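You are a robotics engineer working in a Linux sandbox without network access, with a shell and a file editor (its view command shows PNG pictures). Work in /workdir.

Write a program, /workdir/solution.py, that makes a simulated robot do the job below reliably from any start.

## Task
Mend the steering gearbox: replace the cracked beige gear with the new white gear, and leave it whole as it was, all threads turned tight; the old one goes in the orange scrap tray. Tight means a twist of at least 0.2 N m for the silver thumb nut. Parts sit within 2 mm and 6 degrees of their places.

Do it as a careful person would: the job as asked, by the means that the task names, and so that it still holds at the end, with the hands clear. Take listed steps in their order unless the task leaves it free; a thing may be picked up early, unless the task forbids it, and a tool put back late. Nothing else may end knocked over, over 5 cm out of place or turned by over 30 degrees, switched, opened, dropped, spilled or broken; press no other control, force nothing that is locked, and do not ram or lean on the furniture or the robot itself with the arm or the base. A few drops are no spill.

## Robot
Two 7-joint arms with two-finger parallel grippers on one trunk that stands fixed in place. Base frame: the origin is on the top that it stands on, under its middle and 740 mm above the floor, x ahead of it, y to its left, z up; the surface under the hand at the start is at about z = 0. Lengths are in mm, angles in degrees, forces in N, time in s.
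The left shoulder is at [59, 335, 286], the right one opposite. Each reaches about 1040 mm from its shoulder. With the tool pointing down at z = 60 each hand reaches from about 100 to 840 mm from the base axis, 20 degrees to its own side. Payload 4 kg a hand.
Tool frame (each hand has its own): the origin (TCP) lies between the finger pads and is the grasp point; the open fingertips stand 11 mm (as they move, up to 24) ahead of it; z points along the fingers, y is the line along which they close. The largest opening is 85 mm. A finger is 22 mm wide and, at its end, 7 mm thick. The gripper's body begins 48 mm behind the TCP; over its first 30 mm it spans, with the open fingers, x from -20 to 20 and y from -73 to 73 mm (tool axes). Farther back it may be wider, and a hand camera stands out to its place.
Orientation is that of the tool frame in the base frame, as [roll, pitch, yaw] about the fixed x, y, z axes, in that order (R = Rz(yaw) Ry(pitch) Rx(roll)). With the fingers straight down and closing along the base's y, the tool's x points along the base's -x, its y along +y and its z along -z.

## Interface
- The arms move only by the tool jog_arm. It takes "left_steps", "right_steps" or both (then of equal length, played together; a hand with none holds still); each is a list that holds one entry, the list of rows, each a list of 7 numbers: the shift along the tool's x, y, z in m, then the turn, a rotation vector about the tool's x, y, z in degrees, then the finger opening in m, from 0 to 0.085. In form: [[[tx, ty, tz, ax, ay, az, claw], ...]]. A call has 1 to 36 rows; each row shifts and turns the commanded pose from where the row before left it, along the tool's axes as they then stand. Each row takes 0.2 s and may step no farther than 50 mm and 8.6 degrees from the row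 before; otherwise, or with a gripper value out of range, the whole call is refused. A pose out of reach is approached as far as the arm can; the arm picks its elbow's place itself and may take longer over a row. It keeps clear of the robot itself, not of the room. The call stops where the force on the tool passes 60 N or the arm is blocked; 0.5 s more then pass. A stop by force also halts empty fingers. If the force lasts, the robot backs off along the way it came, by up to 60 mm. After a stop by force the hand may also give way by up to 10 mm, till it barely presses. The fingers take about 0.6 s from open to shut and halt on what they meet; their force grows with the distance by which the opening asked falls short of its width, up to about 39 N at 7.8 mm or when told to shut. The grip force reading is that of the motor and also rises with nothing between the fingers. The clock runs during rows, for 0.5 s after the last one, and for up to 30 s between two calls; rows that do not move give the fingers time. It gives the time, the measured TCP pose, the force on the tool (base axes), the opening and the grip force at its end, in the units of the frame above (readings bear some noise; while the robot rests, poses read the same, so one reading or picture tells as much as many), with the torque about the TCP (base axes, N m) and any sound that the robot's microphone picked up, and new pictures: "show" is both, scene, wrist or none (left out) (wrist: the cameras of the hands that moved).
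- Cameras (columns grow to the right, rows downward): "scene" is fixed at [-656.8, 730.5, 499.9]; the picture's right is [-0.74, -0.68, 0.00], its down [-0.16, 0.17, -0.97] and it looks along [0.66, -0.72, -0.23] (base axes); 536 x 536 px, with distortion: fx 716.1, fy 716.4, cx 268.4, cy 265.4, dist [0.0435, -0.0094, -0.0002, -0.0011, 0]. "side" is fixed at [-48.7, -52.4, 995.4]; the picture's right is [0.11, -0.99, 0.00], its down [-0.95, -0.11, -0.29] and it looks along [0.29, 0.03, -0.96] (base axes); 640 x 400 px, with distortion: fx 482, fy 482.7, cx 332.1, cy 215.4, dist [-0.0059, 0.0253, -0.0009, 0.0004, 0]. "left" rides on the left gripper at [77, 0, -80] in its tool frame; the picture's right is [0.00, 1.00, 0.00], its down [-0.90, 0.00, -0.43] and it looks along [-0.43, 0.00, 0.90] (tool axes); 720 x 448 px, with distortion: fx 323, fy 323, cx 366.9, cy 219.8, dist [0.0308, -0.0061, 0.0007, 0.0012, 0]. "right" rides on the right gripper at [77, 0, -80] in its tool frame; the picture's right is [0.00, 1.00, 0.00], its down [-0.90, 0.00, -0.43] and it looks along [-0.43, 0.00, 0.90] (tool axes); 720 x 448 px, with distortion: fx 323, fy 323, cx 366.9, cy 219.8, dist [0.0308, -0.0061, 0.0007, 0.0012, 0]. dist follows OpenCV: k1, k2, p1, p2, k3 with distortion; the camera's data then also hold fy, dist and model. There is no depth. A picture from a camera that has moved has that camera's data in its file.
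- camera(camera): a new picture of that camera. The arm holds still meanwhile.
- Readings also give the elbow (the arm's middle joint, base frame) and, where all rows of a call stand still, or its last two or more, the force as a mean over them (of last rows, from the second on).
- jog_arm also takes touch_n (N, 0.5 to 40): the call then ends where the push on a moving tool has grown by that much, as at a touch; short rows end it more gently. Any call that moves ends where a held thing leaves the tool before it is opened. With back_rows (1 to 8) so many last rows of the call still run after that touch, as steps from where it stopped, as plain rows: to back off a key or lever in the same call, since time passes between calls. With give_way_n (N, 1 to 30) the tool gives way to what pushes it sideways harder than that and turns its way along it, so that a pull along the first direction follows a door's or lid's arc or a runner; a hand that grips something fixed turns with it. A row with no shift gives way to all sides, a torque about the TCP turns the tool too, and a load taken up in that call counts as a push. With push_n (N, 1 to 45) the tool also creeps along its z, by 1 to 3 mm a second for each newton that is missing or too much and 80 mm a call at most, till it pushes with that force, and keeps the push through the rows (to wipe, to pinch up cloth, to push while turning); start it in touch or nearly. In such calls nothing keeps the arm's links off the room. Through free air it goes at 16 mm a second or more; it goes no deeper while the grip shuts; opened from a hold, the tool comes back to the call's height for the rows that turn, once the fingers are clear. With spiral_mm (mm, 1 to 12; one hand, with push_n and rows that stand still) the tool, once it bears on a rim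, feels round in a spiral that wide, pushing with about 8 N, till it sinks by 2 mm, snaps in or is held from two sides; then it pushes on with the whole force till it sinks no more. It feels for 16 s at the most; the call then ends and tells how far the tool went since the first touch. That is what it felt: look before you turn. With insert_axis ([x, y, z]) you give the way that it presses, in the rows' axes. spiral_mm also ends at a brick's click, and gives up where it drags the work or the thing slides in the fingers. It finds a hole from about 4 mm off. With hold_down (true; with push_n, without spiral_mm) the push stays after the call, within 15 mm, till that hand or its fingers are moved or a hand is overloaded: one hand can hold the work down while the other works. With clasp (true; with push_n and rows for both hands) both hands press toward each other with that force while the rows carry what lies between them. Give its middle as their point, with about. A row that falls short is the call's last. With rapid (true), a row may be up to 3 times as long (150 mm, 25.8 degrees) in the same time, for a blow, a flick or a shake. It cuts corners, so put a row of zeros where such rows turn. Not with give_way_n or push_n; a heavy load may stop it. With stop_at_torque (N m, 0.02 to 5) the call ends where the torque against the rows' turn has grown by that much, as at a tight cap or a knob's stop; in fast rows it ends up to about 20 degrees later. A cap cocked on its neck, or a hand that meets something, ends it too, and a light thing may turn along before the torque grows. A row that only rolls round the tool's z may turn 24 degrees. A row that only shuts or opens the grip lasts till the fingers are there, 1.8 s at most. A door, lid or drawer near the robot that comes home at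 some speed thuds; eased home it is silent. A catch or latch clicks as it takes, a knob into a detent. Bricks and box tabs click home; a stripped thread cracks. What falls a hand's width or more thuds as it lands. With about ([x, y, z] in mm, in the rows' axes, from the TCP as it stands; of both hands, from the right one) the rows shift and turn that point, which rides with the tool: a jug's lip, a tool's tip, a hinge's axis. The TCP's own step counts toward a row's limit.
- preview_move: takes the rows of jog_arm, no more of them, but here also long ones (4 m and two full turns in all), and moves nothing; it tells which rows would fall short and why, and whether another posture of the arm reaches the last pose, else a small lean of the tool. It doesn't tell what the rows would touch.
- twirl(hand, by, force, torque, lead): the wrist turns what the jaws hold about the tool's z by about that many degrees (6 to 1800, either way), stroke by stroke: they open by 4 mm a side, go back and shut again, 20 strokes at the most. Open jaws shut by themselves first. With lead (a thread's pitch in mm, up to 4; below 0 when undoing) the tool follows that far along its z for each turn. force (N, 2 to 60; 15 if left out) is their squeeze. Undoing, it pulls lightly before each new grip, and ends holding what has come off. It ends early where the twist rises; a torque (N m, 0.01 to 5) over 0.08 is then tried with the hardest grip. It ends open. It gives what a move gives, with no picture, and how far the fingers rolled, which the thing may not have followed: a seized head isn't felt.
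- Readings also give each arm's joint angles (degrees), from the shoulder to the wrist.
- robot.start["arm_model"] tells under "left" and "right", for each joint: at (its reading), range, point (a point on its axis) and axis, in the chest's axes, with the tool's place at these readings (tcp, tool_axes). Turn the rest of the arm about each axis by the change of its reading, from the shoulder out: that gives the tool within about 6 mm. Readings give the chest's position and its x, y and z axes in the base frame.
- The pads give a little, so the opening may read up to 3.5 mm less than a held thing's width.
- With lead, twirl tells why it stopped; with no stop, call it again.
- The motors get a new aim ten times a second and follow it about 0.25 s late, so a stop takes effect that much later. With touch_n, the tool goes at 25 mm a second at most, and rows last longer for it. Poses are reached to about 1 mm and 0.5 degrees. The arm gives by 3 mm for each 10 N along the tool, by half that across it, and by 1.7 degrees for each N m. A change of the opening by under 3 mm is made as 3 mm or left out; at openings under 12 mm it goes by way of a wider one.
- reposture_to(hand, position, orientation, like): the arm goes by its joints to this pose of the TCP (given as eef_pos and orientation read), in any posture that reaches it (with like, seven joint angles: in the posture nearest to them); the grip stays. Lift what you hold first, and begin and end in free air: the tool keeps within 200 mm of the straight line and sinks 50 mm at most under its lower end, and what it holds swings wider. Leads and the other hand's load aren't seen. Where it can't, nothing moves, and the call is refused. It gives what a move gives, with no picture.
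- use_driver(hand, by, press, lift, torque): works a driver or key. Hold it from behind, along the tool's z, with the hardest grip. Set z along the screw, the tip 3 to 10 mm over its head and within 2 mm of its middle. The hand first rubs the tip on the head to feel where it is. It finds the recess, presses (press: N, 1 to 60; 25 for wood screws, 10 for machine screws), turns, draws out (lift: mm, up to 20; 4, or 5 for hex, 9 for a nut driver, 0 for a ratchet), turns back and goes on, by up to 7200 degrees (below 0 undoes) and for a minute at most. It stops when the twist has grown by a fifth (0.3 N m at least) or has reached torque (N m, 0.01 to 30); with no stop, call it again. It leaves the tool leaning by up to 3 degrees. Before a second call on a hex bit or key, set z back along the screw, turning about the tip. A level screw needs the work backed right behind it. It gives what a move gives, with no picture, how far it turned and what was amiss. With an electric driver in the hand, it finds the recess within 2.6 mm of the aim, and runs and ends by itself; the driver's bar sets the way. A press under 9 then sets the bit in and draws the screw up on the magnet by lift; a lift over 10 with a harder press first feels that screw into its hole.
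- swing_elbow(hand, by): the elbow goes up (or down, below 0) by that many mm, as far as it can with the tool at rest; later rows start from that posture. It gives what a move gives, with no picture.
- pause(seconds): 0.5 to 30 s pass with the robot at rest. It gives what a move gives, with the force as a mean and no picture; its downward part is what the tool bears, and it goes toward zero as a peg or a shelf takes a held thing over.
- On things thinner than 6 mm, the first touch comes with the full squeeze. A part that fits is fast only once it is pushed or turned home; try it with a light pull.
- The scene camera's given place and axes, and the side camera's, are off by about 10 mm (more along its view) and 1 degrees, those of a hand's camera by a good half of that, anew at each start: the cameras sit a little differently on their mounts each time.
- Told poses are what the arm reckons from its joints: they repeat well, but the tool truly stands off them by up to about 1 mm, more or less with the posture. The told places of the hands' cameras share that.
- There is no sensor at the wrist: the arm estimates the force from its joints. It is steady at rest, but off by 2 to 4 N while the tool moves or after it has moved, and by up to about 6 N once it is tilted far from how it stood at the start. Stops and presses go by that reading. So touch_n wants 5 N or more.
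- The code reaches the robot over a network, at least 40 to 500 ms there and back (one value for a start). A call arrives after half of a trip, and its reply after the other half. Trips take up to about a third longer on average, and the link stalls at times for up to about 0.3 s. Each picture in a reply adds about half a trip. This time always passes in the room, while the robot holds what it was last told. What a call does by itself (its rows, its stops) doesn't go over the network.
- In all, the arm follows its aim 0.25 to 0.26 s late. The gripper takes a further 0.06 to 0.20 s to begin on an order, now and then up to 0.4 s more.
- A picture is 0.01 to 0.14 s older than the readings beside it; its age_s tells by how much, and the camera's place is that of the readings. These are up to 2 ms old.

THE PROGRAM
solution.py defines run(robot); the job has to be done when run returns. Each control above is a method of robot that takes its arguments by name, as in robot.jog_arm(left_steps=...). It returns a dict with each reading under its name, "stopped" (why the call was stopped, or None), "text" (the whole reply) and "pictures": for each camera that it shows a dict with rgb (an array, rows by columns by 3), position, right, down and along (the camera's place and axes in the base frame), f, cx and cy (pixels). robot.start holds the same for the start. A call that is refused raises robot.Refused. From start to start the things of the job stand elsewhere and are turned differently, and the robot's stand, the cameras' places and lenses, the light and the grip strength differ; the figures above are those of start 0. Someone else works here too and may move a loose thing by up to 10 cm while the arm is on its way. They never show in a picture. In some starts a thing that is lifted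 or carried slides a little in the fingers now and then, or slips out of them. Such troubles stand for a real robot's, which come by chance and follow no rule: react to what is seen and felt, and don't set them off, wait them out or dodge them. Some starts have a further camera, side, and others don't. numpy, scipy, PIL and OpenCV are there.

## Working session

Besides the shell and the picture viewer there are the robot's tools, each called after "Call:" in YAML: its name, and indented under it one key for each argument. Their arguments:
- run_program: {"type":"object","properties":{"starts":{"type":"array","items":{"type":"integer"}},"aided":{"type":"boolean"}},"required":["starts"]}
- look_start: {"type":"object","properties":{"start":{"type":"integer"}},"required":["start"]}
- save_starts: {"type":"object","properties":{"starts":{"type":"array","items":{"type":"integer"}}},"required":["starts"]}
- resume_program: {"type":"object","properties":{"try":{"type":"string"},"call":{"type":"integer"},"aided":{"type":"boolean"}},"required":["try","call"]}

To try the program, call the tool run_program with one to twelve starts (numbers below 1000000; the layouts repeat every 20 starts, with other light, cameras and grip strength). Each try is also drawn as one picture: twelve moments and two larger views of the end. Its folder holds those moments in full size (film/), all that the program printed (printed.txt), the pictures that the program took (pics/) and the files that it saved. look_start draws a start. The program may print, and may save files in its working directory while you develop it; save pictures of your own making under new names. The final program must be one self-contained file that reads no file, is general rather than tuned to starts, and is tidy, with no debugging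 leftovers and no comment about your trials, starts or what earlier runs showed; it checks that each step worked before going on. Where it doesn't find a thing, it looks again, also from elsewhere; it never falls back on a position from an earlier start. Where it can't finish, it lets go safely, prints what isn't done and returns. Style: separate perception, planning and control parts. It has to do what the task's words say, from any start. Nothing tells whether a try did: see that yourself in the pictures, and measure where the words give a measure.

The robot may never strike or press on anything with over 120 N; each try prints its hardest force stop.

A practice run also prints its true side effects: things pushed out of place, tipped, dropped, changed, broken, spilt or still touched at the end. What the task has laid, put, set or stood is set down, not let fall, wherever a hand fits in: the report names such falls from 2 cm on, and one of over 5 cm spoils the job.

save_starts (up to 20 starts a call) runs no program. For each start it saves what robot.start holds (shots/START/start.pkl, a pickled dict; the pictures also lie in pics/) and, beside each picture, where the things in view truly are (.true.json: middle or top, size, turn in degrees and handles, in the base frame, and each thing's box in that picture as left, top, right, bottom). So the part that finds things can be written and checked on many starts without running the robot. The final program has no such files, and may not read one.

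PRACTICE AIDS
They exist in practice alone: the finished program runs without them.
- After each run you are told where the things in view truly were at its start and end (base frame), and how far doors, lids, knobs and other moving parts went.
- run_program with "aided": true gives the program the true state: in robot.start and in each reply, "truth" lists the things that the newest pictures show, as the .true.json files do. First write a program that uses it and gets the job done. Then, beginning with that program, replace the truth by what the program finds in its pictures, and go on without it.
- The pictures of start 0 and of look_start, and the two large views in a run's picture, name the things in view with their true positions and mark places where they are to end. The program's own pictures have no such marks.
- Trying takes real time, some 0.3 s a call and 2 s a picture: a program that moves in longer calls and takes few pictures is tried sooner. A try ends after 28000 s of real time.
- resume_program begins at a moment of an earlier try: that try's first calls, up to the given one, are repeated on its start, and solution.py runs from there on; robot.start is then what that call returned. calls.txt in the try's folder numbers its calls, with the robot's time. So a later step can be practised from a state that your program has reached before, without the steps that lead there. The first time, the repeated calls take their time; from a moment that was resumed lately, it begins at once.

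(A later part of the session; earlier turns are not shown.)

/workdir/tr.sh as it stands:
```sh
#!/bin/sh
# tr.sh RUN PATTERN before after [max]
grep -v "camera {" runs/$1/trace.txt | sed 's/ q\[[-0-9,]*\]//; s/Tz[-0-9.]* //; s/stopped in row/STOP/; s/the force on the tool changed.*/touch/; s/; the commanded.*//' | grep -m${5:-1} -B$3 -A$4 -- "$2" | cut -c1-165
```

```bash
cd /workdir; cat src/p1b_tumbled.py; ./tr.sh 022_start133 '!!!' 3 60 2 | cut -c1-200 | grep -v "^#.* [lr] n" | head -60
```

```text
# ======================================================================================
# Perception of a part that has fallen and lies at any angle
# ======================================================================================

SEARCH_RADIUS, SEARCH_TOP = 240.0, 200.0
COARSE, MEDIUM, FINE = 2.5, 1.3, 0.6    # blurs, in pixels


class Edges:
    """The edges in a picture, by colour more than by brightness, less those of the
    gearbox's base and deck."""

    def __init__(self, view, gearbox, smoothing, thinning):
        self.view = view
        image = 100 * np.log(cv2.GaussianBlur(view.rgb, (0, 0), smoothing) + 25)
        grey = image.mean(-1, keepdims=True)
        self.image = 2.5 * (image - grey) + 0.6 * grey
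        dx, dy = (cv2.Sobel(self.image, cv2.CV_32F, *order) / 8 for order in ((1, 0), (0, 1)))
        edges = ((dx + 1j * dy) ** 2).sum(-1)
        strength = np.sqrt(np.abs(edges)) + 1e-3
        known = np.zeros(edges.shape, np.uint8)
        for half, *heights in FRAME[1:]:
            for height in heights:
                corners = np.array([gearbox.point(FRAME_MIDDLE + np.multiply(half, signs), height)
                                    for signs in ((1, 1), (1, -1), (-1, -1), (-1, 1))])
                sides = view.project(np.linspace(corners, np.roll(corners, 1, 0), 8, axis=1))
                cv2.polylines(known, list(np.rint(sides).astype(np.int32)), False, 1, 3)
        edges *= (1 - known) / (strength * (strength + 2))
        edges *= (strength / cv2.dilate(strength, np.ones((3, 3)))) ** thinning
        self.strength = np.abs(edges).astype(np.float32)
        field = np.dstack([edges.real, edges.imag]).astype(np.float32)
        self.fields = {blur: cv2.GaussianBlur(field, (0, 0), blur) - cv2.GaussianBlur(field, (0, 0), 7)
                       for blur in (COARSE, MEDIUM, FINE)}

    def support(self, points, tangents, blur):
        """For a table of points on lines: how much better edges follow the lines there than
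        round about, and how long a piece of them looks."""
        pixels = self.view.project(points)
        x, y = np.moveaxis(self.view.project(points + tangents) - pixels, -1, 0)
        field = cv2.remap(self.fields[blur], pixels.astype(np.float32), None, cv2.INTER_LINEAR)
        length = np.hypot(x, y) + 1e-6
        return (field[..., 0] * (y * y - x * x) - field[..., 1] * 2 * x * y) / length ** 2, length

    def segments(self, near):
        """Rays to the two ends of each long, straight edge near a point."""
        brightness = self.image.mean(-1)
        layers = 1.5 * brightness - 300, 128 + 2 * (self.image[..., 1] - brightness)
        found = (cv2.createLineSegmentDetector().detect(np.clip(layer, 0, 255).astype(np.uint8))[0]
                 for layer in layers)
        size, middle = self.view.pixel_size(near), self.view.project(near)
        rays = [[self.view.point_at(end, 0) - self.view.camera()[0] for end in ends]
                for lines in found if lines is not None for ends in lines.reshape(-1, 2, 2)
                if np.hypot(*(ends[0] - ends[1])) * size > 25
                and np.hypot(*(ends - middle).T).max() * size < 1.2 * SEARCH_RADIUS]
        return np.reshape(rays, (-1, 2, 3))


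def lines_in_space(edges, near, longest):
    """The ends of lines that two pictures may show in common."""
    def cuts(rays, eye, other_rays, other_eye):
        normals = np.cross(other_rays[:, 0], other_rays[:, 1])
        shares = normals @ (other_eye - eye) / (rays @ normals.T + 1e-9)
        return eye + rays[:, None] * np.swapaxes(shares, 1, 2)[..., None]

    lines = []
    for one, other in itertools.combinations([(e.segments(near), e.view.camera()[0]) for e in edges], 2):
        ends = cuts(*one, *other).reshape(-1, 2, 3)
        other_ends = np.swapaxes(cuts(*other, *one), 0, 1).reshape(-1, 2, 3)
        along = ends[:, 1] - ends[:, 0]
        length = np.linalg.norm(along, axis=-1)
        shares = np.einsum("nek,nk->ne", other_ends - ends[:, :1], along) / length[:, None] ** 2
        overlap = np.ptp(np.clip(shares, 0, 1), axis=1) * length
        inside = ((ends[..., 2] > -5) & (ends[..., 2] < SEARCH_TOP)
                  & (np.linalg.norm((ends - near)[..., :2], axis=-1) < SEARCH_RADIUS))
        lines.append(ends[(overlap > 20) & (length < longest) & inside.all(1)])
    return np.vstack(lines)


def plate_rim(kind, step):
    """Points (u, v) on a plate's outline and holes, the ways out of it there, and which
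    of them are on the outline."""
    points, ways = [], []
    for a, b, radius in kind.outline:
        along = np.subtract(b, a)
        spine = np.linspace(a, b, 1 + int(np.hypot(*along) / step))[1:-1]
        fan = np.linspace(-90, 90, 1 + int(np.pi * radius / step))
        for middles, angles in ((spine, 90), (spine, -90), (b, fan), (a, fan + 180)):
            middles, out = np.broadcast_arrays(middles, turned((1, 0), bearing(along) + angles))
            outer = kind.distance(middles + radius * out) > -0.1
            points += list((middles + radius * out)[outer])
            ways += list(out[outer])
    on_outline = len(points)
    for middle, (radius,) in kind.marks:
        out = turned((1, 0), np.linspace(0, 360, 1 + int(2 * np.pi * radius / step), endpoint=False))
        points += list(middle + radius * out)
        ways += list(-out)
    return np.array(points), np.array(ways), np.arange(len(points)) < on_outline


class Search:
    """Fits a part to pictures from several sides, outside of the known solids; distance tells
    how far points are from those. A fit is (score, foot, axes)."""
    levers = ()     # how far the part's edges move, roughly, for a radian about each axis
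    points = ()     # in its own frame, that tell its places apart
    plain = 1.0     # the score from which a fit is believed

    def __init__(self, views, kind, near, gearbox, distance):
        self.kind, self.near = kind, near
        self.edges = [Edges(view, gearbox, 2.2 if kind.teeth else 0.8, 2 * kind.is_round) for view in views]
        self.random = np.random.default_rng(0)
        self.cell, self.corner = 4.0, np.append(near[:2] - SEARCH_RADIUS, 0)
        spans = [corner + np.arange(0, size, self.cell) for corner, size in
                 zip(self.corner, (2 * SEARCH_RADIUS, 2 * SEARCH_RADIUS, SEARCH_TOP))]
        self.field = distance(grid(*spans)).reshape([len(span) for span in spans])

    def room(self, points):
        cells = np.moveaxis((points - self.corner) / self.cell, -1, 0)
        return ndimage.map_coordinates(self.field, cells, order=1, mode="nearest")

    def best_of(self, fits, count):
        """The places of the best fits, less those that repeat a better one."""
        kept = []
        for _, foot, axes in sorted(fits, key=lambda fit: -fit[0]):
            points = foot + self.points @ axes.T
            if all(np.linalg.norm(points[:, None] - other, axis=-1).min(1).max() > 6 for other, _, _ in kept):
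                kept.append((points, foot, axes))
            if len(kept) == count:
                break
        return [(foot, axes) for _, foot, axes in kept]

    def refined(self, foot, axes, blur):
        middle = np.array([0, 0, self.kind.height / 2])
        for spread in np.geomspace(1.6, 0.5, 6) * blur:
            steps = self.random.normal(0, spread, (120, 6)) * (self.random.random((120, 6)) < 0.5)
            steps[0] = 0
            tried = axes @ Rotation.from_rotvec(steps[:, 3:] / self.levers).as_matrix()
            feet = foot + (middle + steps[:, :3]) @ axes.T - tried @ middle
            scores = self.scores(feet, tried, blur)
            foot, axes = feet[scores.argmax()], tried[scores.argmax()]
        return scores.max(), foot, axes

    def best_fit(self):
        fits = [self.refined(*place, COARSE) for place in self.best_of(self.guesses(), 40)]
        fits += [fit for place in self.best_of(fits, 12) for fit in self.variants(*place, MEDIUM)]
        for count, blur in ((12, MEDIUM), (4, FINE)):
            fits = [self.refined(*place, blur) for place in self.best_of(fits, count)]
        return max(fits, key=lambda fit: fit[0], default=(0.0, None, None))


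class PlateSearch(Search):
    """Finds the bridge by its outline and holes, beginning with its long, straight sides."""
    levers = (30, 70, 70)
    points = np.insert(STUDS, 2, BRIDGE.height / 2, axis=1)
    plain = 0.14

    def scores(self, feet, axes, blur):
        """How well places fit. Edges on the known solids count for nothing, and so does a
        place in those solids or under the mat; a picture that sees it edge on counts little."""
        uv, ways, on_outline = plate_rim(self.kind, 4 + 2 * blur)
        telling = np.where(on_outline & (np.abs(ways[:, 1]) > 0.999), 0.5, 1)
        flat, up = np.swapaxes(axes[..., :2], 1, 2), axes[:, None, :, 2]
        middles = feet[:, None] + uv @ flat + up * self.kind.height / 2
        room = self.room(middles)
        sunk = np.maximum(0, 1 - blur - np.minimum(room, middles[..., 2]).min(-1))
        scores = -0.04 * sunk
        some = sunk < 5
        middles, ways, up, counts = middles[some], ways @ flat[some], up[some], np.clip(room[some] / 5, 0, 1)
        total, weight = 0.0, 1.5
        for edges in self.edges if some.any() else ():
            sight = edges.view.camera()[0] - middles
            facing = (sight * up).sum(-1) / np.linalg.norm(sight, axis=-1)
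            wall_shows = on_outline & ((sight * ways).sum(-1) > 0)
            side = np.where((facing > 0) != wall_shows, 0.5, -0.5) * self.kind.height
            support, length = edges.support(middles + up * side[..., None], np.cross(up, ways), blur)
            share = np.minimum(1, 2.5 * np.abs(facing.mean(-1)))
            total, weight = total + share * np.average(support * counts, -1, length * telling), weight + share
        scores[some] += total / weight
        return scores

    def lines(self, longest):
        """The plainest straight edges in space that are not those of the known solids."""
        lines = lines_in_space(self.edges, self.near, longest)
        lines = lines[np.median(self.room(np.linspace(lines[:, 0], lines[:, 1], 5)), axis=0) > 2.5][:30000]
        if not len(lines):
            return lines
        along = lines[:, 1] - lines[:, 0]
        length = np.linalg.norm(along, axis=-1)
        along /= length[:, None]
        points = np.linspace(lines[:, 0], lines[:, 1], 12, axis=1)
        support = sum(edges.support(points, along[:, None], MEDIUM)[0].mean(-1) for edges in self.edges)
        chosen = []
        for i in np.argsort(-support * np.minimum(length, 100) ** 0.5):
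            apart = np.cross(lines[i] - lines[chosen, :1], along[chosen, None])
            if (np.linalg.norm(apart, axis=-1).max(-1) > 3).all():
                chosen.append(i)
            if len(chosen) == 60:
                break
        return lines[chosen]

    def guesses(self):
        """Places that have a side of the plate's stem along a line, as (score, foot, axes)."""
        start, end, radius = self.kind.outline[0]
        for a, b in self.lines(end[0] - start[0] + 10):
            length = np.linalg.norm(b - a)
            slack = max(0, end[0] - start[0] - length) / 2
            sign, roll, shift, height = grid((1, -1), np.arange(0, 360, 20), np.arange(-slack, slack + 8, 8),
                                             (0, self.kind.height)).T
            u, level = np.outer(sign, b - a) / length, np.cross(b - a, (0.01, 0.02, 1))
            v = Rotation.from_rotvec(u * roll[:, None], degrees=True).apply(level / np.linalg.norm(level))
            axes = np.stack([u, v, np.cross(u, v)], -1)
            feet = (a + b) / 2 - shift[:, None] * u - radius * v - height[:, None] * axes[..., 2]
            scores = self.scores(feet, axes, COARSE)
            yield from ((scores[i], feet[i], axes[i]) for i in np.argsort(-scores)[:2])

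    def variants(self, foot, axes, blur):
        """The best places with the stem on the same line, for each way round."""
        shift, roll = grid(np.arange(-60, 61, 3), np.arange(-24, 25, 8)).T
        middle = foot + axes[:, 2] * self.kind.height / 2
        for signs in ((1, 1, 1), (-1, -1, 1)):
            tried = axes * signs @ Rotation.from_euler("x", roll[:, None], degrees=True).as_matrix()
            feet = middle + shift[:, None] * axes[:, 0] - tried[..., 2] * self.kind.height / 2
            scores = self.scores(feet, tried, blur)
            yield scores.max(), feet[scores.argmax()], tried[scores.argmax()]


class DiscSearch(Search):
    """Finds a gear or a nut by its colour, its rims and its dark bore."""
    points = np.array([(0, 0, 0), (0, 0, -20)])
    plain = 0.32

    def __init__(self, views, kind, *more):
        super().__init__(views, kind, *more)
        self.levers = (kind.radius, kind.radius, np.inf)
        self.masks = [cv2.GaussianBlur(view.mask(kind.colour), (0, 0), 1.5) for view in views]
        self.shades = [cv2.GaussianBlur(np.log(view.rgb.mean(-1) + 25), (0, 0), 0.7) for view in views]
        toothed = {height: radius for _, radius, height in kind.teeth}
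        rings = [(toothed.get(top, radius), height, face * (not number or height in (0, kind.height)), number)
                 for number, (radius, bottom, top) in enumerate(kind.discs)
                 for height, face in ((bottom, -1), (top, 1))]
        self.rims = np.array([(*ring, angle) for ring in rings
                              for angle in np.linspace(0, 360, 6 + int(ring[0] * 0.8), endpoint=False)])

    def bore_contrast(self, view, shade, feet, axes):
        """How much darker than its edge the mouth of the bore is that is turned to the camera."""
        sight = view.camera()[0] - feet
        facing = (sight * axes[..., 2]).sum(-1) / np.linalg.norm(sight, axis=-1)
        mouth = feet + axes[..., 2] * np.where(facing > 0, self.kind.height, 0)[:, None]
        spots = np.vstack([turned((radius, 0), np.arange(0, 360, 45)) for radius in (BORE + 2, BORE - 2)])
        shades = view.sample(shade, mouth[:, None] + spots @ np.swapaxes(axes[..., :2], 1, 2))
        edge, inside = np.split(shades, 2, 1)
        contrast = np.sort(edge)[:, 2] - inside.mean(-1)
        return np.clip(contrast / 0.4, 0, 1) * np.minimum(1, 2 * np.abs(facing))

    def scores(self, feet, axes, blur):
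        """How well places fit. A point of a rim counts where its face or its wall is turned
        to the camera, unless the widest disc hides it. The part must rest on something."""
        radius, height, face, disc, angle = self.rims.T
        out, turns = np.insert(turned((1, 0), angle), 2, 0, axis=1), np.swapaxes(axes, 1, 2)
        own = radius[:, None] * out + np.outer(height, (0, 0, 1))
        points, body = feet[:, None] + own @ turns, feet[:, None] + own * (0.7, 0.7, 1) @ turns
        room = self.room(points)
        gap = np.minimum(np.minimum(room, self.room(body)), points[..., 2]).min(-1)
        widest, bottom, top = self.kind.discs[0]
        total = 0.0
        for edges, mask, shade in zip(self.edges, self.masks, self.shades):
            sight = (edges.view.camera()[0] - feet)[:, None] @ axes - own
            shows = (sight[..., 2] * face > 0) | ((sight * out).sum(-1) > 0)
            share = ((bottom + top) / 2 - height) / sight[..., 2]
            beside = np.linalg.norm((own + share[..., None] * sight)[..., :2], axis=-1) > widest
            support, length = edges.support(points, np.cross(out, (0, 0, 1)) @ turns, blur)
            weights = length * shows * ((disc == 0) | (share < 0) | beside) + 1e-6
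            support += 0.1 * edges.view.sample(mask, body)
            support += 0.15 * self.bore_contrast(edges.view, shade, feet, axes)[:, None]
            total += np.average(support * np.clip(room / 4, 0, 1), -1, weights)
        return total / len(self.edges) - 0.04 * np.maximum(0, -blur - gap) - 0.01 * np.clip(gap - blur, 0, 5)

    def middles(self):
        """Points where the pictures agree on a patch of the part's size, edgy and of its colour."""
        size = self.kind.radius
        cells = self.corner + self.cell * np.argwhere(self.field > 3)
        cells = cells[(cells[:, 2] > 5) & ((cells[:, 2] < size + 30) | (self.room(cells) < size + 2))]
        likeness = np.zeros(self.field.shape)
        for edges, mask in zip(self.edges, self.masks):
            sigma = 0.6 * size / edges.view.pixel_size(self.near)
            image = edges.strength + 0.5 * mask - 0.7 * edges.view.mask("mat")
            patches = (cv2.GaussianBlur(image, (0, 0), sigma)
                       - 0.7 * cv2.GaussianBlur(image, (0, 0), 2 * sigma))
            rows = np.resize(cells, (1 + len(cells) // 1000, 1000, 3))
            likeness[tuple(np.rint((cells - self.corner) / self.cell).astype(int).T)] += np.sqrt(
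                np.maximum(0, edges.view.sample(patches, rows).ravel()[:len(cells)]))
        highest = ndimage.maximum_filter(likeness, 1 + 2 * int(size / 12))
        tops = np.argwhere((likeness > 0) & (likeness == highest))
        return self.corner + self.cell * tops[np.argsort(-likeness[tuple(tops.T)])[:60]]

    def guesses(self):
        count = 150
        tilts = np.column_stack([np.degrees(np.arccos(np.linspace(1, -1, count))), 137.5 * np.arange(count)])
        axes = Rotation.from_euler("yz", tilts, degrees=True).as_matrix()
        level = (np.mean(self.kind.discs[0][1:]) + self.kind.height / 2) / 2
        spread = (0.15 * self.kind.radius, 0.15 * self.kind.radius, 6)
        for rank, middle in enumerate(self.middles(), 1):
            for _ in range(3 + 20 // rank):
                feet = self.random.normal(middle, spread, (count, 3)) - level * axes[..., 2]
                scores = self.scores(feet, axes, COARSE)
                yield from ((scores[i], feet[i], axes[i]) for i in np.argsort(-scores)[:3])

    def variants(self, foot, axes, blur):
        """The best places with the widest disc on about the same axis, for each way up."""
        level = np.mean(self.kind.discs[0][1:])
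        shift, *tilts = grid(np.arange(-12, 13, 2), (-12, 0, 12), (-12, 0, 12)).T
        for signs in ((1, 1, 1), (1, -1, -1)):
            tried = axes * signs @ Rotation.from_euler("xy", np.transpose(tilts), degrees=True).as_matrix()
            feet = foot + np.outer(level + shift, axes[:, 2]) - level * tried[..., 2]
            scores = self.scores(feet, tried, blur)
            yield scores.max(), feet[scores.argmax()], tried[scores.argmax()]


def locate(views, kind, near, gearbox, distance):
    """The likeliest place of a part near a point, however it lies, as (certainty, place);
    from a certainty of 1 on it is plainly seen. The faces of a plate are not told apart."""
    search = (DiscSearch if kind.is_round else PlateSearch)(views, kind, near, gearbox, distance)
    score, foot, axes = search.best_fit()
    if foot is None:
        return 0.0, None
    if not kind.is_round and axes[2, 2] < 0:
        foot, axes = foot + kind.height * axes[:, 2], axes * (1, -1, -1)
    place = Place(foot, bearing(axes[:, 0]), axes)
    on_mat = Place(place.point(MIDDLE, kind.height / 2) * (1, 1, 0), place.yaw)
    return score / search.plain, on_mat if kind.apart(place, on_mat) < 3 else place
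    in hand blue gear 0.66 [-5.4  -0.59] 0.0
!!! Trying to fit the blue gear: the blue gear has slid in the fingers
    park blue gear [260.1 -19.9  33.9  60.    0.    0. ]
    pick blue gear [259.  -23.2  33.5  60.2   0.    0. ] 0.0 0 [0.3 0.  0.  0.  0.  0. ]
    in hand blue gear 0.62 [ 0.37 -0.84] 0.0
    slide blue gear 0 -0.1
    seated blue gear Place(foot=array([150.21573469, 132.85916303,  66.        ]), yaw=np.float64(-88.94166567786209), tumbled=None)
    pick red gear [280.1  78.9  41.   71.1   0.    0. ] 0.0 1 [0.1 0.2 0.  0.  0.  0. ]
    in hand red gear 0.39 [ 0.71 -0.38] 0.0
    slide red gear 0 0.1
    seated red gear Place(foot=array([150.14558823,  95.55922899,  76.        ]), yaw=np.float64(20.090544431554576), tumbled=None)
    pick bridge [ 334.  -252.9   24.8   30.     0.     0. ] 0.0 5 [-0.2  0.1  0.   0.   0.   0. ]
--
!!! Trying to screw the third nut tight: the right hand STOP 7 (right hand): the held thing left the tool
    lying third nut [259. 160.   0.] 2.13 (array([252.2, 156. ,   8. ]), array([0., 0., 1.]))
    pick third nut [252.2 156.   27.5  10.    0.    0. ] 0.0 9 [-0.2  0.1  0.   0.   0.   0. ]
    in hand third nut 0.42 [-0.01 -0.18] 0.0
    slide third nut 0 4.2
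    spiral -1.4
    pull 0.0
```

```bash
cd /workdir; md5sum solution.py | tee /tmp/t/final.md5; cp solution.py /tmp/t/final_v7.py
```

```text
a6dc41d55c73c1c5d4f3f7f37f09befa  solution.py
```

Call:
run_program:
  starts: [127,129,130,134,135,137,138,139,140,141,163,144]

```text
start 127: the program ran to its end; ended at 1407 s after 579 calls; force stops 0; side effects: none; picture: runs/023_start127/film.png
truly, at the start (base frame, mm): new white gear middle [173.0, 184.0, 10.0], turned 10.0 degrees; blue middle gear middle [200.0, -17.0, 76.0], turned -90.0 degrees; red output gear middle [200.0, -54.0, 93.0], turned -90.0 degrees; silver bridge plate middle [200.0, -15.0, 96.0], turned -90.0 degrees; silver thumb nut middle [168.0, 62.0, 108.0], turned -90.0 degrees; silver thumb nut middle [232.0, 62.0, 108.0], turned -90.0 degrees; silver thumb nut middle [200.0, -94.0, 108.0], turned -90.0 degrees; cracked beige gear middle [200.0, 21.0, 66.0], turned -90.0 degrees; scrap top [200.0, -290.0, 4.0], turned -90.0 degrees; gearbox leaflet middle [495.0, -93.0, 133.0], turned -105.0 degrees; orange scrap tray middle [200.0, -290.0, 15.0], turned -90.0 degrees; motor pinion middle [200.0, 58.0, 61.0], turned to 0.0 degrees (shut 0.0, open 360.0); blue filament spool middle [540.0, -530.0, 28.0], turned 180.0 degrees
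truly, at the end (base frame, mm): new white gear middle [200.0, 21.0, 66.0], turned 117.0 degrees; blue middle gear middle [200.0, -17.0, 76.0], turned -120.0 degrees; red output gear middle [200.0, -54.0, 93.0], turned -149.0 degrees; silver bridge plate middle [200.0, -14.0, 96.0], turned -90.0 degrees; silver thumb nut middle [168.0, 62.0, 108.0], turned 72.0 degrees; silver thumb nut middle [232.0, 62.0, 108.0], turned 109.0 degrees; silver thumb nut middle [200.0, -94.0, 108.0], turned 115.0 degrees; cracked beige gear middle [199.0, -292.0, 14.0], turned -37.0 degrees; scrap top [200.0, -290.0, 4.0], turned -90.0 degrees
truly, parts that move: motor pinion turns from 0 (shut) to 360 (open) degrees: 0 at the start, 0 to 0 on the way, 0 at the end
Trying to take off the red gear: the right hand stopped in row 19 (right hand): the held thing left the tool; the commanded pose is now the measured one
The gearbox is mended.

start 129: the program ran to its end; ended at 947 s after 521 calls; force stops 0; side effects: none; picture: runs/023_start129/film.png
truly, at the start (base frame, mm): new white gear middle [93.0, 14.0, 10.0], turned 3.0 degrees; blue middle gear middle [200.0, -17.0, 76.0], turned -90.0 degrees; red output gear middle [200.0, -54.0, 93.0], turned -90.0 degrees; silver bridge plate middle [200.0, -15.0, 96.0], turned -90.0 degrees; silver thumb nut middle [168.0, 62.0, 108.0], turned -90.0 degrees; silver thumb nut middle [232.0, 62.0, 108.0], turned -90.0 degrees; silver thumb nut middle [200.0, -94.0, 108.0], turned -90.0 degrees; cracked beige gear middle [200.0, 21.0, 66.0], turned -90.0 degrees; scrap top [200.0, -290.0, 4.0], turned -90.0 degrees; gearbox leaflet middle [458.0, 87.0, 133.0], turned -72.0 degrees; orange scrap tray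 middle [200.0, -290.0, 15.0], turned -90.0 degrees; motor pinion middle [200.0, 58.0, 61.0], turned to 0.0 degrees (shut 0.0, open 360.0); blue filament spool middle [540.0, -530.0, 28.0], turned 180.0 degrees
truly, at the end (base frame, mm): new white gear middle [200.0, 21.0, 66.0], turned -35.0 degrees; blue middle gear middle [320.0, -541.0, 10.0], turned 142.0 degrees; red output gear middle [460.0, -240.0, 17.0], turned -65.0 degrees; silver bridge plate middle [381.0, -380.0, 4.0], turned -165.0 degrees; silver thumb nut middle [221.0, 179.0, 8.0], turned 38.0 degrees; silver thumb nut middle [220.0, 260.0, 8.0], turned 40.0 degrees; silver thumb nut middle [400.0, -280.0, 8.0], turned -32.0 degrees; cracked beige gear middle [202.0, -293.0, 14.0], turned -38.0 degrees; scrap top [200.0, -290.0, 4.0], turned -90.0 degrees
truly, parts that move: motor pinion turns from 0 (shut) to 360 (open) degrees: 0 at the start, 0 to 0 on the way, 0 at the end
Trying to fit the blue gear: reposture_to was refused: it found no way there; nothing moved
Trying to fit the blue gear: reposture_to was refused: it found no way there; nothing moved
Trying to fit the blue gear: reposture_to was refused: it found no way there; nothing moved
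Trying to fit the blue gear: reposture_to was refused: it found no way there; nothing moved
Trying to fit the blue gear: reposture_to was refused: it found no way there; nothing moved
Trying to fit the blue gear: reposture_to was refused: it found no way there; nothing moved
Trying to fit the blue gear: reposture_to was refused: it found no way there; nothing moved
Trying to fit the blue gear: reposture_to was refused: it found no way there; nothing moved
Trying to fit the blue gear: reposture_to was refused: it found no way there; nothing moved
Trying to fit the blue gear: reposture_to was refused: it found no way there; nothing moved
Not done: fit the blue gear; fit the red gear; fit the bridge; screw the third nut tight; screw the second nut tight; screw the first nut tight

start 130: the program ran to its end; ended at 1178 s after 575 calls; force stops 0; side effects: none; picture: runs/023_start130/film.png
truly, at the start (base frame, mm): new white gear middle [222.0, 540.0, 10.0], turned -149.0 degrees; blue middle gear middle [300.0, 283.0, 76.0], turned -90.0 degrees; red output gear middle [300.0, 246.0, 93.0], turned -90.0 degrees; silver bridge plate middle [300.0, 285.0, 96.0], turned -90.0 degrees; silver thumb nut middle [268.0, 362.0, 108.0], turned -90.0 degrees; silver thumb nut middle [332.0, 362.0, 108.0], turned -90.0 degrees; silver thumb nut middle [300.0, 206.0, 108.0], turned -90.0 degrees; cracked beige gear middle [300.0, 321.0, 66.0], turned -90.0 degrees; scrap top [300.0, 10.0, 4.0], turned -90.0 degrees; orange scrap tray middle [300.0, 10.0, 15.0], turned -90.0 degrees; motor pinion middle [300.0, 358.0, 61.0], turned to 0.0 degrees (shut 0.0, open 360.0); gearbox leaflet middle [513.0, 306.0, 133.0], turned -102.0 degrees
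truly, at the end (base frame, mm): new white gear middle [300.0, 321.0, 66.0], turned -118.0 degrees; blue middle gear middle [300.0, 283.0, 76.0], turned -93.0 degrees; red output gear middle [300.0, 246.0, 93.0], turned -74.0 degrees; silver bridge plate middle [300.0, 285.0, 96.0], turned -90.0 degrees; silver thumb nut middle [268.0, 362.0, 108.0], turned 124.0 degrees; silver thumb nut middle [332.0, 362.0, 108.0], turned 110.0 degrees; silver thumb nut middle [300.0, 206.0, 108.0], turned 127.0 degrees; cracked beige gear middle [300.0, 8.0, 14.0], turned -126.0 degrees; scrap top [300.0, 10.0, 4.0], turned -90.0 degrees
truly, parts that move: motor pinion turns from 0 (shut) to 360 (open) degrees: 0 at the start, 0 to 0 on the way, 0 at the end
The gearbox is mended.

start 134: the program ran to its end; ended at 1229 s after 586 calls; force stops 0; side effects: none; picture: runs/023_start134/film.png
truly, at the start (base frame, mm): new white gear middle [128.0, 220.0, 10.0], turned 129.0 degrees; blue middle gear middle [200.0, -17.0, 76.0], turned -90.0 degrees; red output gear middle [200.0, -54.0, 93.0], turned -90.0 degrees; silver bridge plate middle [200.0, -15.0, 96.0], turned -90.0 degrees; silver thumb nut middle [168.0, 62.0, 108.0], turned -90.0 degrees; silver thumb nut middle [232.0, 62.0, 108.0], turned -90.0 degrees; silver thumb nut middle [200.0, -94.0, 108.0], turned -90.0 degrees; cracked beige gear middle [200.0, 21.0, 66.0], turned -90.0 degrees; scrap top [200.0, -290.0, 4.0], turned -90.0 degrees; gearbox leaflet middle [441.0, 62.0, 133.0], turned -73.0 degrees; blue filament spool middle [540.0, -530.0, 28.0], turned 180.0 degrees; orange scrap tray middle [200.0, -290.0, 15.0], turned -90.0 degrees
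truly, at the end (base frame, mm): new white gear middle [200.0, 21.0, 66.0], turned -131.0 degrees; blue middle gear middle [200.0, -17.0, 76.0], turned -99.0 degrees; red output gear middle [200.0, -54.0, 93.0], turned -169.0 degrees; silver bridge plate middle [200.0, -14.0, 96.0], turned -90.0 degrees; silver thumb nut middle [168.0, 62.0, 108.0], turned 47.0 degrees; silver thumb nut middle [232.0, 62.0, 108.0], turned 102.0 degrees; silver thumb nut middle [200.0, -94.0, 108.0], turned 124.0 degrees; cracked beige gear middle [214.0, -292.0, 14.0], turned -56.0 degrees; scrap top [200.0, -290.0, 4.0], turned -90.0 degrees
truly, parts that move: motor pinion turns from 0 (shut) to 360 (open) degrees: 0 at the start, 0 to 0 on the way, 0 at the end
Trying to screw the first nut tight: the first nut has slid in the fingers
The gearbox is mended.

start 135: the program ran to its end; ended at 1060 s after 599 calls; force stops 0; side effects: none; picture: runs/023_start135/film.png
truly, at the start (base frame, mm): new white gear middle [229.0, 273.0, 10.0], turned -126.0 degrees; blue middle gear middle [200.0, -17.0, 76.0], turned -90.0 degrees; red output gear middle [200.0, -54.0, 93.0], turned -90.0 degrees; silver bridge plate middle [200.0, -15.0, 96.0], turned -90.0 degrees; silver thumb nut middle [168.0, 62.0, 108.0], turned -90.0 degrees; silver thumb nut middle [232.0, 62.0, 108.0], turned -90.0 degrees; silver thumb nut middle [200.0, -94.0, 108.0], turned -90.0 degrees; cracked beige gear middle [200.0, 21.0, 66.0], turned -90.0 degrees; scrap top [200.0, -290.0, 4.0], turned -90.0 degrees; gearbox leaflet middle [484.0, 3.0, 133.0], turned -88.0 degrees; motor pinion middle [200.0, 58.0, 61.0], turned to 0.0 degrees (shut 0.0, open 360.0); orange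 scrap tray middle [200.0, -290.0, 15.0], turned -90.0 degrees
truly, at the end (base frame, mm): new white gear middle [200.0, 21.0, 66.0], turned -3.0 degrees; blue middle gear middle [200.0, -17.0, 76.0], turned -115.0 degrees; red output gear middle [200.0, -54.0, 93.0], turned -66.0 degrees; silver bridge plate middle [301.0, -560.0, 4.0], turned 150.0 degrees; silver thumb nut middle [180.0, 180.0, 8.0], turned 39.0 degrees; silver thumb nut middle [280.0, 180.0, 8.0], turned 24.0 degrees; silver thumb nut middle [400.0, -320.0, 8.0], turned -20.0 degrees; cracked beige gear middle [215.0, -290.0, 14.0], turned -52.0 degrees; scrap top [200.0, -290.0, 4.0], turned -90.0 degrees
truly, parts that move: motor pinion turns from 0 (shut) to 360 (open) degrees: 0 at the start, -3.2 to 0 on the way, -3.2 at the end
Trying to take off the red gear: the right hand stopped in row 1 (right hand): the held thing left the tool; the commanded pose is now the measured one
Trying to take off the red gear: the red gear has fallen onto its seat
Trying to take off the red gear: the right hand stopped in row 7 (right hand): the held thing left the tool; the commanded pose is now the measured one
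Trying to fit the bridge: reposture_to was refused: it found no way there; nothing moved
Trying to fit the bridge: reposture_to was refused: it found no way there; nothing moved
Trying to fit the bridge: reposture_to was refused: it found no way there; nothing moved
Trying to fit the bridge: reposture_to was refused: it found no way there; nothing moved
Trying to fit the bridge: reposture_to was refused: it found no way there; nothing moved
Trying to fit the bridge: reposture_to was refused: it found no way there; nothing moved
Trying to fit the bridge: reposture_to was refused: it found no way there; nothing moved
Trying to fit the bridge: the right hand stopped in row 7 (right hand): the held thing left the tool; the commanded pose is now the measured one
Trying to fit the bridge: reposture_to was refused: it found no way there; nothing moved
Trying to fit the bridge: reposture_to was refused: it found no way there; nothing moved
Not done: fit the bridge; screw the third nut tight; screw the second nut tight; screw the first nut tight

start 137: the program ran to its end; ended at 1346 s after 613 calls; force stops 0; side effects: none; picture: runs/023_start137/film.png
truly, at the start (base frame, mm): new white gear middle [247.0, 185.0, 10.0], turned 88.0 degrees; blue middle gear middle [200.0, -17.0, 76.0], turned -90.0 degrees; red output gear middle [200.0, -54.0, 93.0], turned -90.0 degrees; silver bridge plate middle [200.0, -15.0, 96.0], turned -90.0 degrees; silver thumb nut middle [168.0, 62.0, 108.0], turned -90.0 degrees; silver thumb nut middle [232.0, 62.0, 108.0], turned -90.0 degrees; silver thumb nut middle [200.0, -94.0, 108.0], turned -90.0 degrees; cracked beige gear middle [200.0, 21.0, 66.0], turned -90.0 degrees; scrap top [200.0, -290.0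, 4.0], turned -90.0 degrees; gearbox leaflet middle [471.0, -108.0, 133.0], turned -77.0 degrees; motor pinion middle [200.0, 58.0, 61.0], turned to 0.0 degrees (shut 0.0, open 360.0); orange scrap tray middle [200.0, -290.0, 15.0], turned -90.0 degrees
truly, at the end (base frame, mm): new white gear middle [200.0, 20.0, 66.0], turned 146.0 degrees; blue middle gear middle [200.0, -17.0, 76.0], turned 73.0 degrees; red output gear middle [200.0, -54.0, 93.0], turned -19.0 degrees; silver bridge plate middle [200.0, -15.0, 96.0], turned -90.0 degrees; silver thumb nut middle [168.0, 62.0, 108.0], turned 19.0 degrees; silver thumb nut middle [232.0, 62.0, 108.0], turned 106.0 degrees; silver thumb nut middle [200.0, -94.0, 108.0], turned 126.0 degrees; cracked beige gear middle [215.0, -291.0, 14.0], turned -51.0 degrees; scrap top [200.0, -290.0, 4.0], turned -90.0 degrees
truly, parts that move: motor pinion turns from 0 (shut) to 360 (open) degrees: 0 at the start, 0 to 0 on the way, 0 at the end
Trying to fit the blue gear: the fingers shut to 0.0 mm, not 25.7
The gearbox is mended.

start 138: the program ran to its end; ended at 1573 s after 764 calls; force stops 0; side effects: none; picture: runs/023_start138/film.png
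truly, at the start (base frame, mm): new white gear middle [264.0, -80.0, 10.0], turned 173.0 degrees; blue middle gear middle [300.0, -317.0, 76.0], turned -90.0 degrees; red output gear middle [300.0, -354.0, 93.0], turned -90.0 degrees; silver bridge plate middle [300.0, -315.0, 96.0], turned -90.0 degrees; silver thumb nut middle [268.0, -238.0, 108.0], turned -90.0 degrees; silver thumb nut middle [332.0, -238.0, 108.0], turned -90.0 degrees; silver thumb nut middle [300.0, -394.0, 108.0], turned -90.0 degrees; cracked beige gear middle [300.0, -279.0, 66.0], turned -90.0 degrees; scrap top [300.0, -590.0, 4.0], turned -90.0 degrees; orange scrap tray middle [300.0, -590.0, 15.0], turned -90.0 degrees; gearbox leaflet middle [580.0, -326.0, 133.0], turned -107.0 degrees; motor pinion middle [300.0, -242.0, 61.0], turned to 0.0 degrees (shut 0.0, open 360.0)
truly, at the end (base frame, mm): new white gear middle [300.0, -279.0, 66.0], turned -145.0 degrees; blue middle gear middle [300.0, -316.0, 76.0], turned -95.0 degrees; red output gear middle [300.0, -354.0, 93.0], turned -75.0 degrees; silver bridge plate middle [300.0, -315.0, 96.0], turned -91.0 degrees; silver thumb nut middle [268.0, -238.0, 108.0], turned 96.0 degrees; silver thumb nut middle [332.0, -238.0, 108.0], turned -168.0 degrees; silver thumb nut middle [300.0, -394.0, 108.0], turned 146.0 degrees; cracked beige gear middle [300.0, -590.0, 14.0], turned -113.0 degrees; scrap top [300.0, -590.0, 4.0], turned -90.0 degrees
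truly, parts that move: motor pinion turns from 0 (shut) to 360 (open) degrees: 0 at the start, 0 to 0 on the way, 0 at the end
Trying to take off the second nut: the right hand stopped in row 14 (right hand): the held thing left the tool; the commanded pose is now the measured one
Trying to fit the bridge: the fingers met something on their way down
Trying to screw the third nut tight: the third nut has slid in the fingers
The gearbox is mended.

start 139: the program ran to its end; ended at 1229 s after 586 calls; force stops 0; side effects: none; picture: runs/023_start139/film.png
truly, at the start (base frame, mm): new white gear middle [301.0, 5.0, 10.0], turned -12.0 degrees; blue middle gear middle [200.0, -17.0, 76.0], turned -90.0 degrees; red output gear middle [200.0, -54.0, 93.0], turned -90.0 degrees; silver bridge plate middle [200.0, -15.0, 96.0], turned -90.0 degrees; silver thumb nut middle [168.0, 62.0, 108.0], turned -90.0 degrees; silver thumb nut middle [232.0, 62.0, 108.0], turned -90.0 degrees; silver thumb nut middle [200.0, -94.0, 108.0], turned -90.0 degrees; cracked beige gear middle [200.0, 21.0, 66.0], turned -90.0 degrees; scrap top [200.0, -290.0, 4.0], turned -90.0 degrees; gearbox leaflet middle [460.0, -1.0, 133.0], turned -87.0 degrees; blue filament spool middle [540.0, -530.0, 28.0], turned 180.0 degrees; motor pinion middle [200.0, 58.0, 61.0], turned to 0.0 degrees (shut 0.0, open 360.0); orange scrap tray middle [200.0, -290.0, 15.0], turned -90.0 degrees
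truly, at the end (base frame, mm): new white gear middle [200.0, 21.0, 66.0], turned -48.0 degrees; blue middle gear middle [200.0, -17.0, 76.0], turned -24.0 degrees; red output gear middle [200.0, -54.0, 93.0], turned -76.0 degrees; silver bridge plate middle [200.0, -16.0, 96.0], turned -90.0 degrees; silver thumb nut middle [168.0, 62.0, 108.0], turned 78.0 degrees; silver thumb nut middle [232.0, 62.0, 108.0], turned 124.0 degrees; silver thumb nut middle [200.0, -94.0, 108.0], turned 125.0 degrees; cracked beige gear middle [215.0, -292.0, 14.0], turned -53.0 degrees; scrap top [200.0, -290.0, 4.0], turned -90.0 degrees
truly, parts that move: motor pinion turns from 0 (shut) to 360 (open) degrees: 0 at the start, 0 to 0 on the way, 0 at the end
The gearbox is mended.

start 140: the program ran to its end; ended at 1340 s after 573 calls; force stops 0; side effects: none; picture: runs/023_start140/film.png
truly, at the start (base frame, mm): new white gear middle [186.0, 266.0, 10.0], turned 3.0 degrees; blue middle gear middle [200.0, -17.0, 76.0], turned -90.0 degrees; red output gear middle [200.0, -54.0, 93.0], turned -90.0 degrees; silver bridge plate middle [200.0, -15.0, 96.0], turned -90.0 degrees; silver thumb nut middle [168.0, 62.0, 108.0], turned -90.0 degrees; silver thumb nut middle [232.0, 62.0, 108.0], turned -90.0 degrees; silver thumb nut middle [200.0, -94.0, 108.0], turned -90.0 degrees; cracked beige gear middle [200.0, 21.0, 66.0], turned -90.0 degrees; scrap top [200.0, -290.0, 4.0], turned -90.0 degrees; gearbox leaflet middle [451.0, -83.0, 133.0], turned -82.0 degrees; orange scrap tray middle [200.0, -290.0, 15.0], turned -90.0 degrees
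truly, at the end (base frame, mm): new white gear middle [200.0, 21.0, 66.0], turned 62.0 degrees; blue middle gear middle [200.0, -16.0, 76.0], turned -86.0 degrees; red output gear middle [200.0, -54.0, 93.0], turned -78.0 degrees; silver bridge plate middle [200.0, -14.0, 96.0], turned -90.0 degrees; silver thumb nut middle [168.0, 62.0, 108.0], turned 95.0 degrees; silver thumb nut middle [232.0, 62.0, 108.0], turned 106.0 degrees; silver thumb nut middle [200.0, -94.0, 108.0], turned 117.0 degrees; cracked beige gear middle [216.0, -289.0, 14.0], turned -53.0 degrees; scrap top [200.0, -290.0, 4.0], turned -90.0 degrees
truly, parts that move: motor pinion turns from 0 (shut) to 360 (open) degrees: 0 at the start, 0 to 0 on the way, 0 at the end
The gearbox is mended.

start 141: the program ran to its end; ended at 1397 s after 609 calls; force stops 0; side effects: none; picture: runs/023_start141/film.png
truly, at the start (base frame, mm): new white gear middle [174.0, 288.0, 10.0], turned -167.0 degrees; blue middle gear middle [300.0, 283.0, 76.0], turned -90.0 degrees; red output gear middle [300.0, 246.0, 93.0], turned -90.0 degrees; silver bridge plate middle [300.0, 285.0, 96.0], turned -90.0 degrees; silver thumb nut middle [268.0, 362.0, 108.0], turned -90.0 degrees; silver thumb nut middle [332.0, 362.0, 108.0], turned -90.0 degrees; silver thumb nut middle [300.0, 206.0, 108.0], turned -90.0 degrees; cracked beige gear middle [300.0, 321.0, 66.0], turned -90.0 degrees; scrap top [300.0, 10.0, 4.0], turned -90.0 degrees; gearbox leaflet middle [544.0, 190.0, 133.0], turned -95.0 degrees; orange scrap tray middle [300.0, 10.0, 15.0], turned -90.0 degrees; motor pinion middle [300.0, 358.0, 61.0], turned to 0.0 degrees (shut 0.0, open 360.0)
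truly, at the end (base frame, mm): new white gear middle [300.0, 321.0, 66.0], turned -76.0 degrees; blue middle gear middle [300.0, 284.0, 76.0], turned -180.0 degrees; red output gear middle [300.0, 246.0, 93.0], turned -52.0 degrees; silver bridge plate middle [300.0, 285.0, 96.0], turned -90.0 degrees; silver thumb nut middle [268.0, 362.0, 108.0], turned 115.0 degrees; silver thumb nut middle [332.0, 362.0, 108.0], turned 116.0 degrees; silver thumb nut middle [300.0, 206.0, 108.0], turned 145.0 degrees; cracked beige gear middle [299.0, 10.0, 14.0], turned -126.0 degrees; scrap top [300.0, 10.0, 4.0], turned -90.0 degrees; guide rail middle [-200.0, -1030.0, 167.0], turned 180.0 degrees
truly, parts that move: motor pinion turns from 0 (shut) to 360 (open) degrees: 0 at the start, 0 to 0 on the way, 0 at the end
Trying to screw the third nut tight: the third nut has slid in the fingers
The gearbox is mended.

start 163: the program ran to its end; ended at 1711 s after 840 calls; force stops 0; side effects: none; picture: runs/023_start163/film.png
truly, at the start (base frame, mm): new white gear middle [256.0, 215.0, 10.0], turned -92.0 degrees; blue middle gear middle [150.0, 133.0, 76.0], turned -90.0 degrees; red output gear middle [150.0, 96.0, 93.0], turned -90.0 degrees; silver bridge plate middle [150.0, 135.0, 96.0], turned -90.0 degrees; silver thumb nut middle [118.0, 212.0, 108.0], turned -90.0 degrees; silver thumb nut middle [182.0, 212.0, 108.0], turned -90.0 degrees; silver thumb nut middle [150.0, 56.0, 108.0], turned -90.0 degrees; cracked beige gear middle [150.0, 171.0, 66.0], turned -90.0 degrees; scrap top [150.0, -140.0, 4.0], turned -90.0 degrees; gearbox leaflet middle [471.0, 113.0, 133.0], turned -90.0 degrees; orange scrap tray middle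 [150.0, -140.0, 15.0], turned -90.0 degrees
truly, at the end (base frame, mm): new white gear middle [150.0, 170.0, 66.0], turned 19.0 degrees; blue middle gear middle [150.0, 133.0, 76.0], turned 143.0 degrees; red output gear middle [150.0, 96.0, 93.0], turned -11.0 degrees; silver bridge plate middle [150.0, 135.0, 96.0], turned -90.0 degrees; silver thumb nut middle [118.0, 212.0, 108.0], turned -3.0 degrees; silver thumb nut middle [182.0, 212.0, 108.0], turned 31.0 degrees; silver thumb nut middle [150.0, 56.0, 108.0], turned 141.0 degrees; cracked beige gear middle [164.0, -141.0, 14.0], turned -37.0 degrees; scrap top [150.0, -140.0, 4.0], turned -90.0 degrees
truly, parts that move: motor pinion turns from 0 (shut) to 360 (open) degrees: 0 at the start, -63.1 to 0 on the way, -63.1 at the end
Trying to take off the bridge: the right hand stopped in row 5 (right hand): the held thing left the tool; the commanded pose is now the measured one
Trying to take off the bridge: the bridge is caught on something
The gearbox is mended.

start 144: the program ran to its end; ended at 1315 s after 616 calls; force stops 0; side effects: none; picture: runs/023_start144/film.png
truly, at the start (base frame, mm): new white gear middle [185.0, -172.0, 10.0], turned -178.0 degrees; blue middle gear middle [300.0, -317.0, 76.0], turned -90.0 degrees; red output gear middle [300.0, -354.0, 93.0], turned -90.0 degrees; silver bridge plate middle [300.0, -315.0, 96.0], turned -90.0 degrees; silver thumb nut middle [268.0, -238.0, 108.0], turned -90.0 degrees; silver thumb nut middle [332.0, -238.0, 108.0], turned -90.0 degrees; silver thumb nut middle [300.0, -394.0, 108.0], turned -90.0 degrees; cracked beige gear middle [300.0, -279.0, 66.0], turned -90.0 degrees; scrap top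 [300.0, -590.0, 4.0], turned -90.0 degrees; gearbox leaflet middle [516.0, -208.0, 133.0], turned -84.0 degrees; motor pinion middle [300.0, -242.0, 61.0], turned to 0.0 degrees (shut 0.0, open 360.0); orange scrap tray middle [300.0, -590.0, 15.0], turned -90.0 degrees
truly, at the end (base frame, mm): new white gear middle [300.0, -279.0, 66.0], turned 159.0 degrees; blue middle gear middle [300.0, -317.0, 76.0], turned -58.0 degrees; red output gear middle [300.0, -354.0, 93.0], turned -76.0 degrees; silver bridge plate middle [300.0, -315.0, 96.0], turned -90.0 degrees; silver thumb nut middle [268.0, -238.0, 108.0], turned 111.0 degrees; silver thumb nut middle [332.0, -238.0, 108.0], turned 89.0 degrees; silver thumb nut middle [300.0, -394.0, 108.0], turned 137.0 degrees; cracked beige gear middle [298.0, -590.0, 14.0], turned -111.0 degrees; scrap top [300.0, -590.0, 4.0], turned -90.0 degrees
truly, parts that move: motor pinion turns from 0 (shut) to 360 (open) degrees: 0 at the start, 0 to 0 on the way, 0 at the end
Trying to screw the first nut tight: the fingers shut to 0.0 mm, not 24.6
The gearbox is mended.
```

```bash
cd /workdir; ls runs/023_start129; wc -l runs/023_start129/calls.txt; tail -45 runs/023_start129/calls.txt | cut -c1-220; echo; tail -75 runs/023_start135/calls.txt | cut -c1-160
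```

```text
calls.txt
film
film.png
pics
printed.txt
solution.py
511 runs/023_start129/calls.txt
467 877.6 s jog_arm
468 879.6 s jog_arm
469 880.4 s jog_arm
470 882.4 s jog_arm
471 884.9 s jog_arm
472 886.3 s jog_arm
473 888.0 s jog_arm
474 889.2 s jog_arm
475 890.7 s jog_arm
476 890.8 s camera
477 891.7 s jog_arm
478 891.9 s camera
479 893.0 s jog_arm
480 894.4 s jog_arm
481 895.2 s jog_arm
482 896.1 s jog_arm
483 897.0 s jog_arm
484 897.9 s jog_arm
485 898.9 s jog_arm
486 900.9 s jog_arm
487 901.7 s jog_arm
488 903.8 s jog_arm
489 907.0 s jog_arm
490 908.4 s jog_arm
491 910.2 s jog_arm
492 912.0 s jog_arm
493 913.4 s jog_arm
494 913.5 s camera
495 914.5 s jog_arm
496 914.7 s camera
497 915.8 s jog_arm
498 917.3 s jog_arm
499 918.1 s jog_arm
500 919.3 s jog_arm
501 921.3 s jog_arm
502 922.4 s jog_arm
503 924.5 s jog_arm
504 927.7 s jog_arm
505 929.1 s jog_arm
506 930.8 s jog_arm
507 932.5 s jog_arm
508 934.0 s jog_arm
509 934.1 s camera
510 942.2 s jog_arm
511 947.3 s jog_arm

516 941.4 s jog_arm
517 943.9 s jog_arm
518 945.2 s jog_arm
519 946.9 s jog_arm
520 948.1 s jog_arm
521 949.5 s jog_arm
522 949.5 s camera
523 950.8 s jog_arm
524 950.8 s camera
525 952.2 s jog_arm
526 953.0 s jog_arm
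527 953.8 s jog_arm
528 954.6 s jog_arm
529 955.8 s jog_arm
530 956.6 s jog_arm
531 957.4 s jog_arm
532 958.1 s jog_arm
533 959.8 s jog_arm
534 961.7 s jog_arm
535 962.7 s jog_arm
536 963.9 s jog_arm
537 971.9 s jog_arm
538 975.1 s jog_arm
539 975.2 s camera
540 977.5 s jog_arm
541 977.6 s camera
542 980.8 s jog_arm
543 980.9 s camera
544 984.0 s jog_arm
545 984.1 s camera
546 986.4 s jog_arm
547 986.5 s camera
548 995.1 s jog_arm
549 1000.1 s jog_arm
550 1000.2 s camera
551 1001.5 s jog_arm
552 1002.3 s jog_arm
553 1003.5 s jog_arm
554 1004.3 s jog_arm
555 1005.1 s jog_arm
556 1005.9 s jog_arm
557 1006.6 s jog_arm
558 1007.4 s jog_arm
559 1008.6 s jog_arm
560 1010.6 s jog_arm
561 1011.4 s jog_arm
562 1013.4 s jog_arm
563 1016.0 s jog_arm
564 1017.4 s jog_arm
565 1019.1 s jog_arm
566 1020.3 s jog_arm
567 1021.7 s jog_arm
568 1021.8 s camera
569 1023.0 s jog_arm
570 1023.1 s camera
571 1024.4 s jog_arm
572 1025.2 s jog_arm
573 1026.0 s jog_arm
574 1026.8 s jog_arm
575 1027.6 s jog_arm
576 1028.8 s jog_arm
577 1029.7 s jog_arm
578 1030.5 s jog_arm
579 1031.6 s jog_arm
580 1033.6 s jog_arm
581 1034.4 s jog_arm
582 1036.4 s jog_arm
583 1039.6 s jog_arm
584 1041.0 s jog_arm
585 1042.7 s jog_arm
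586 1044.6 s jog_arm
587 1046.0 s jog_arm
588 1046.1 s camera
589 1054.6 s jog_arm
590 1059.5 s jog_arm
```

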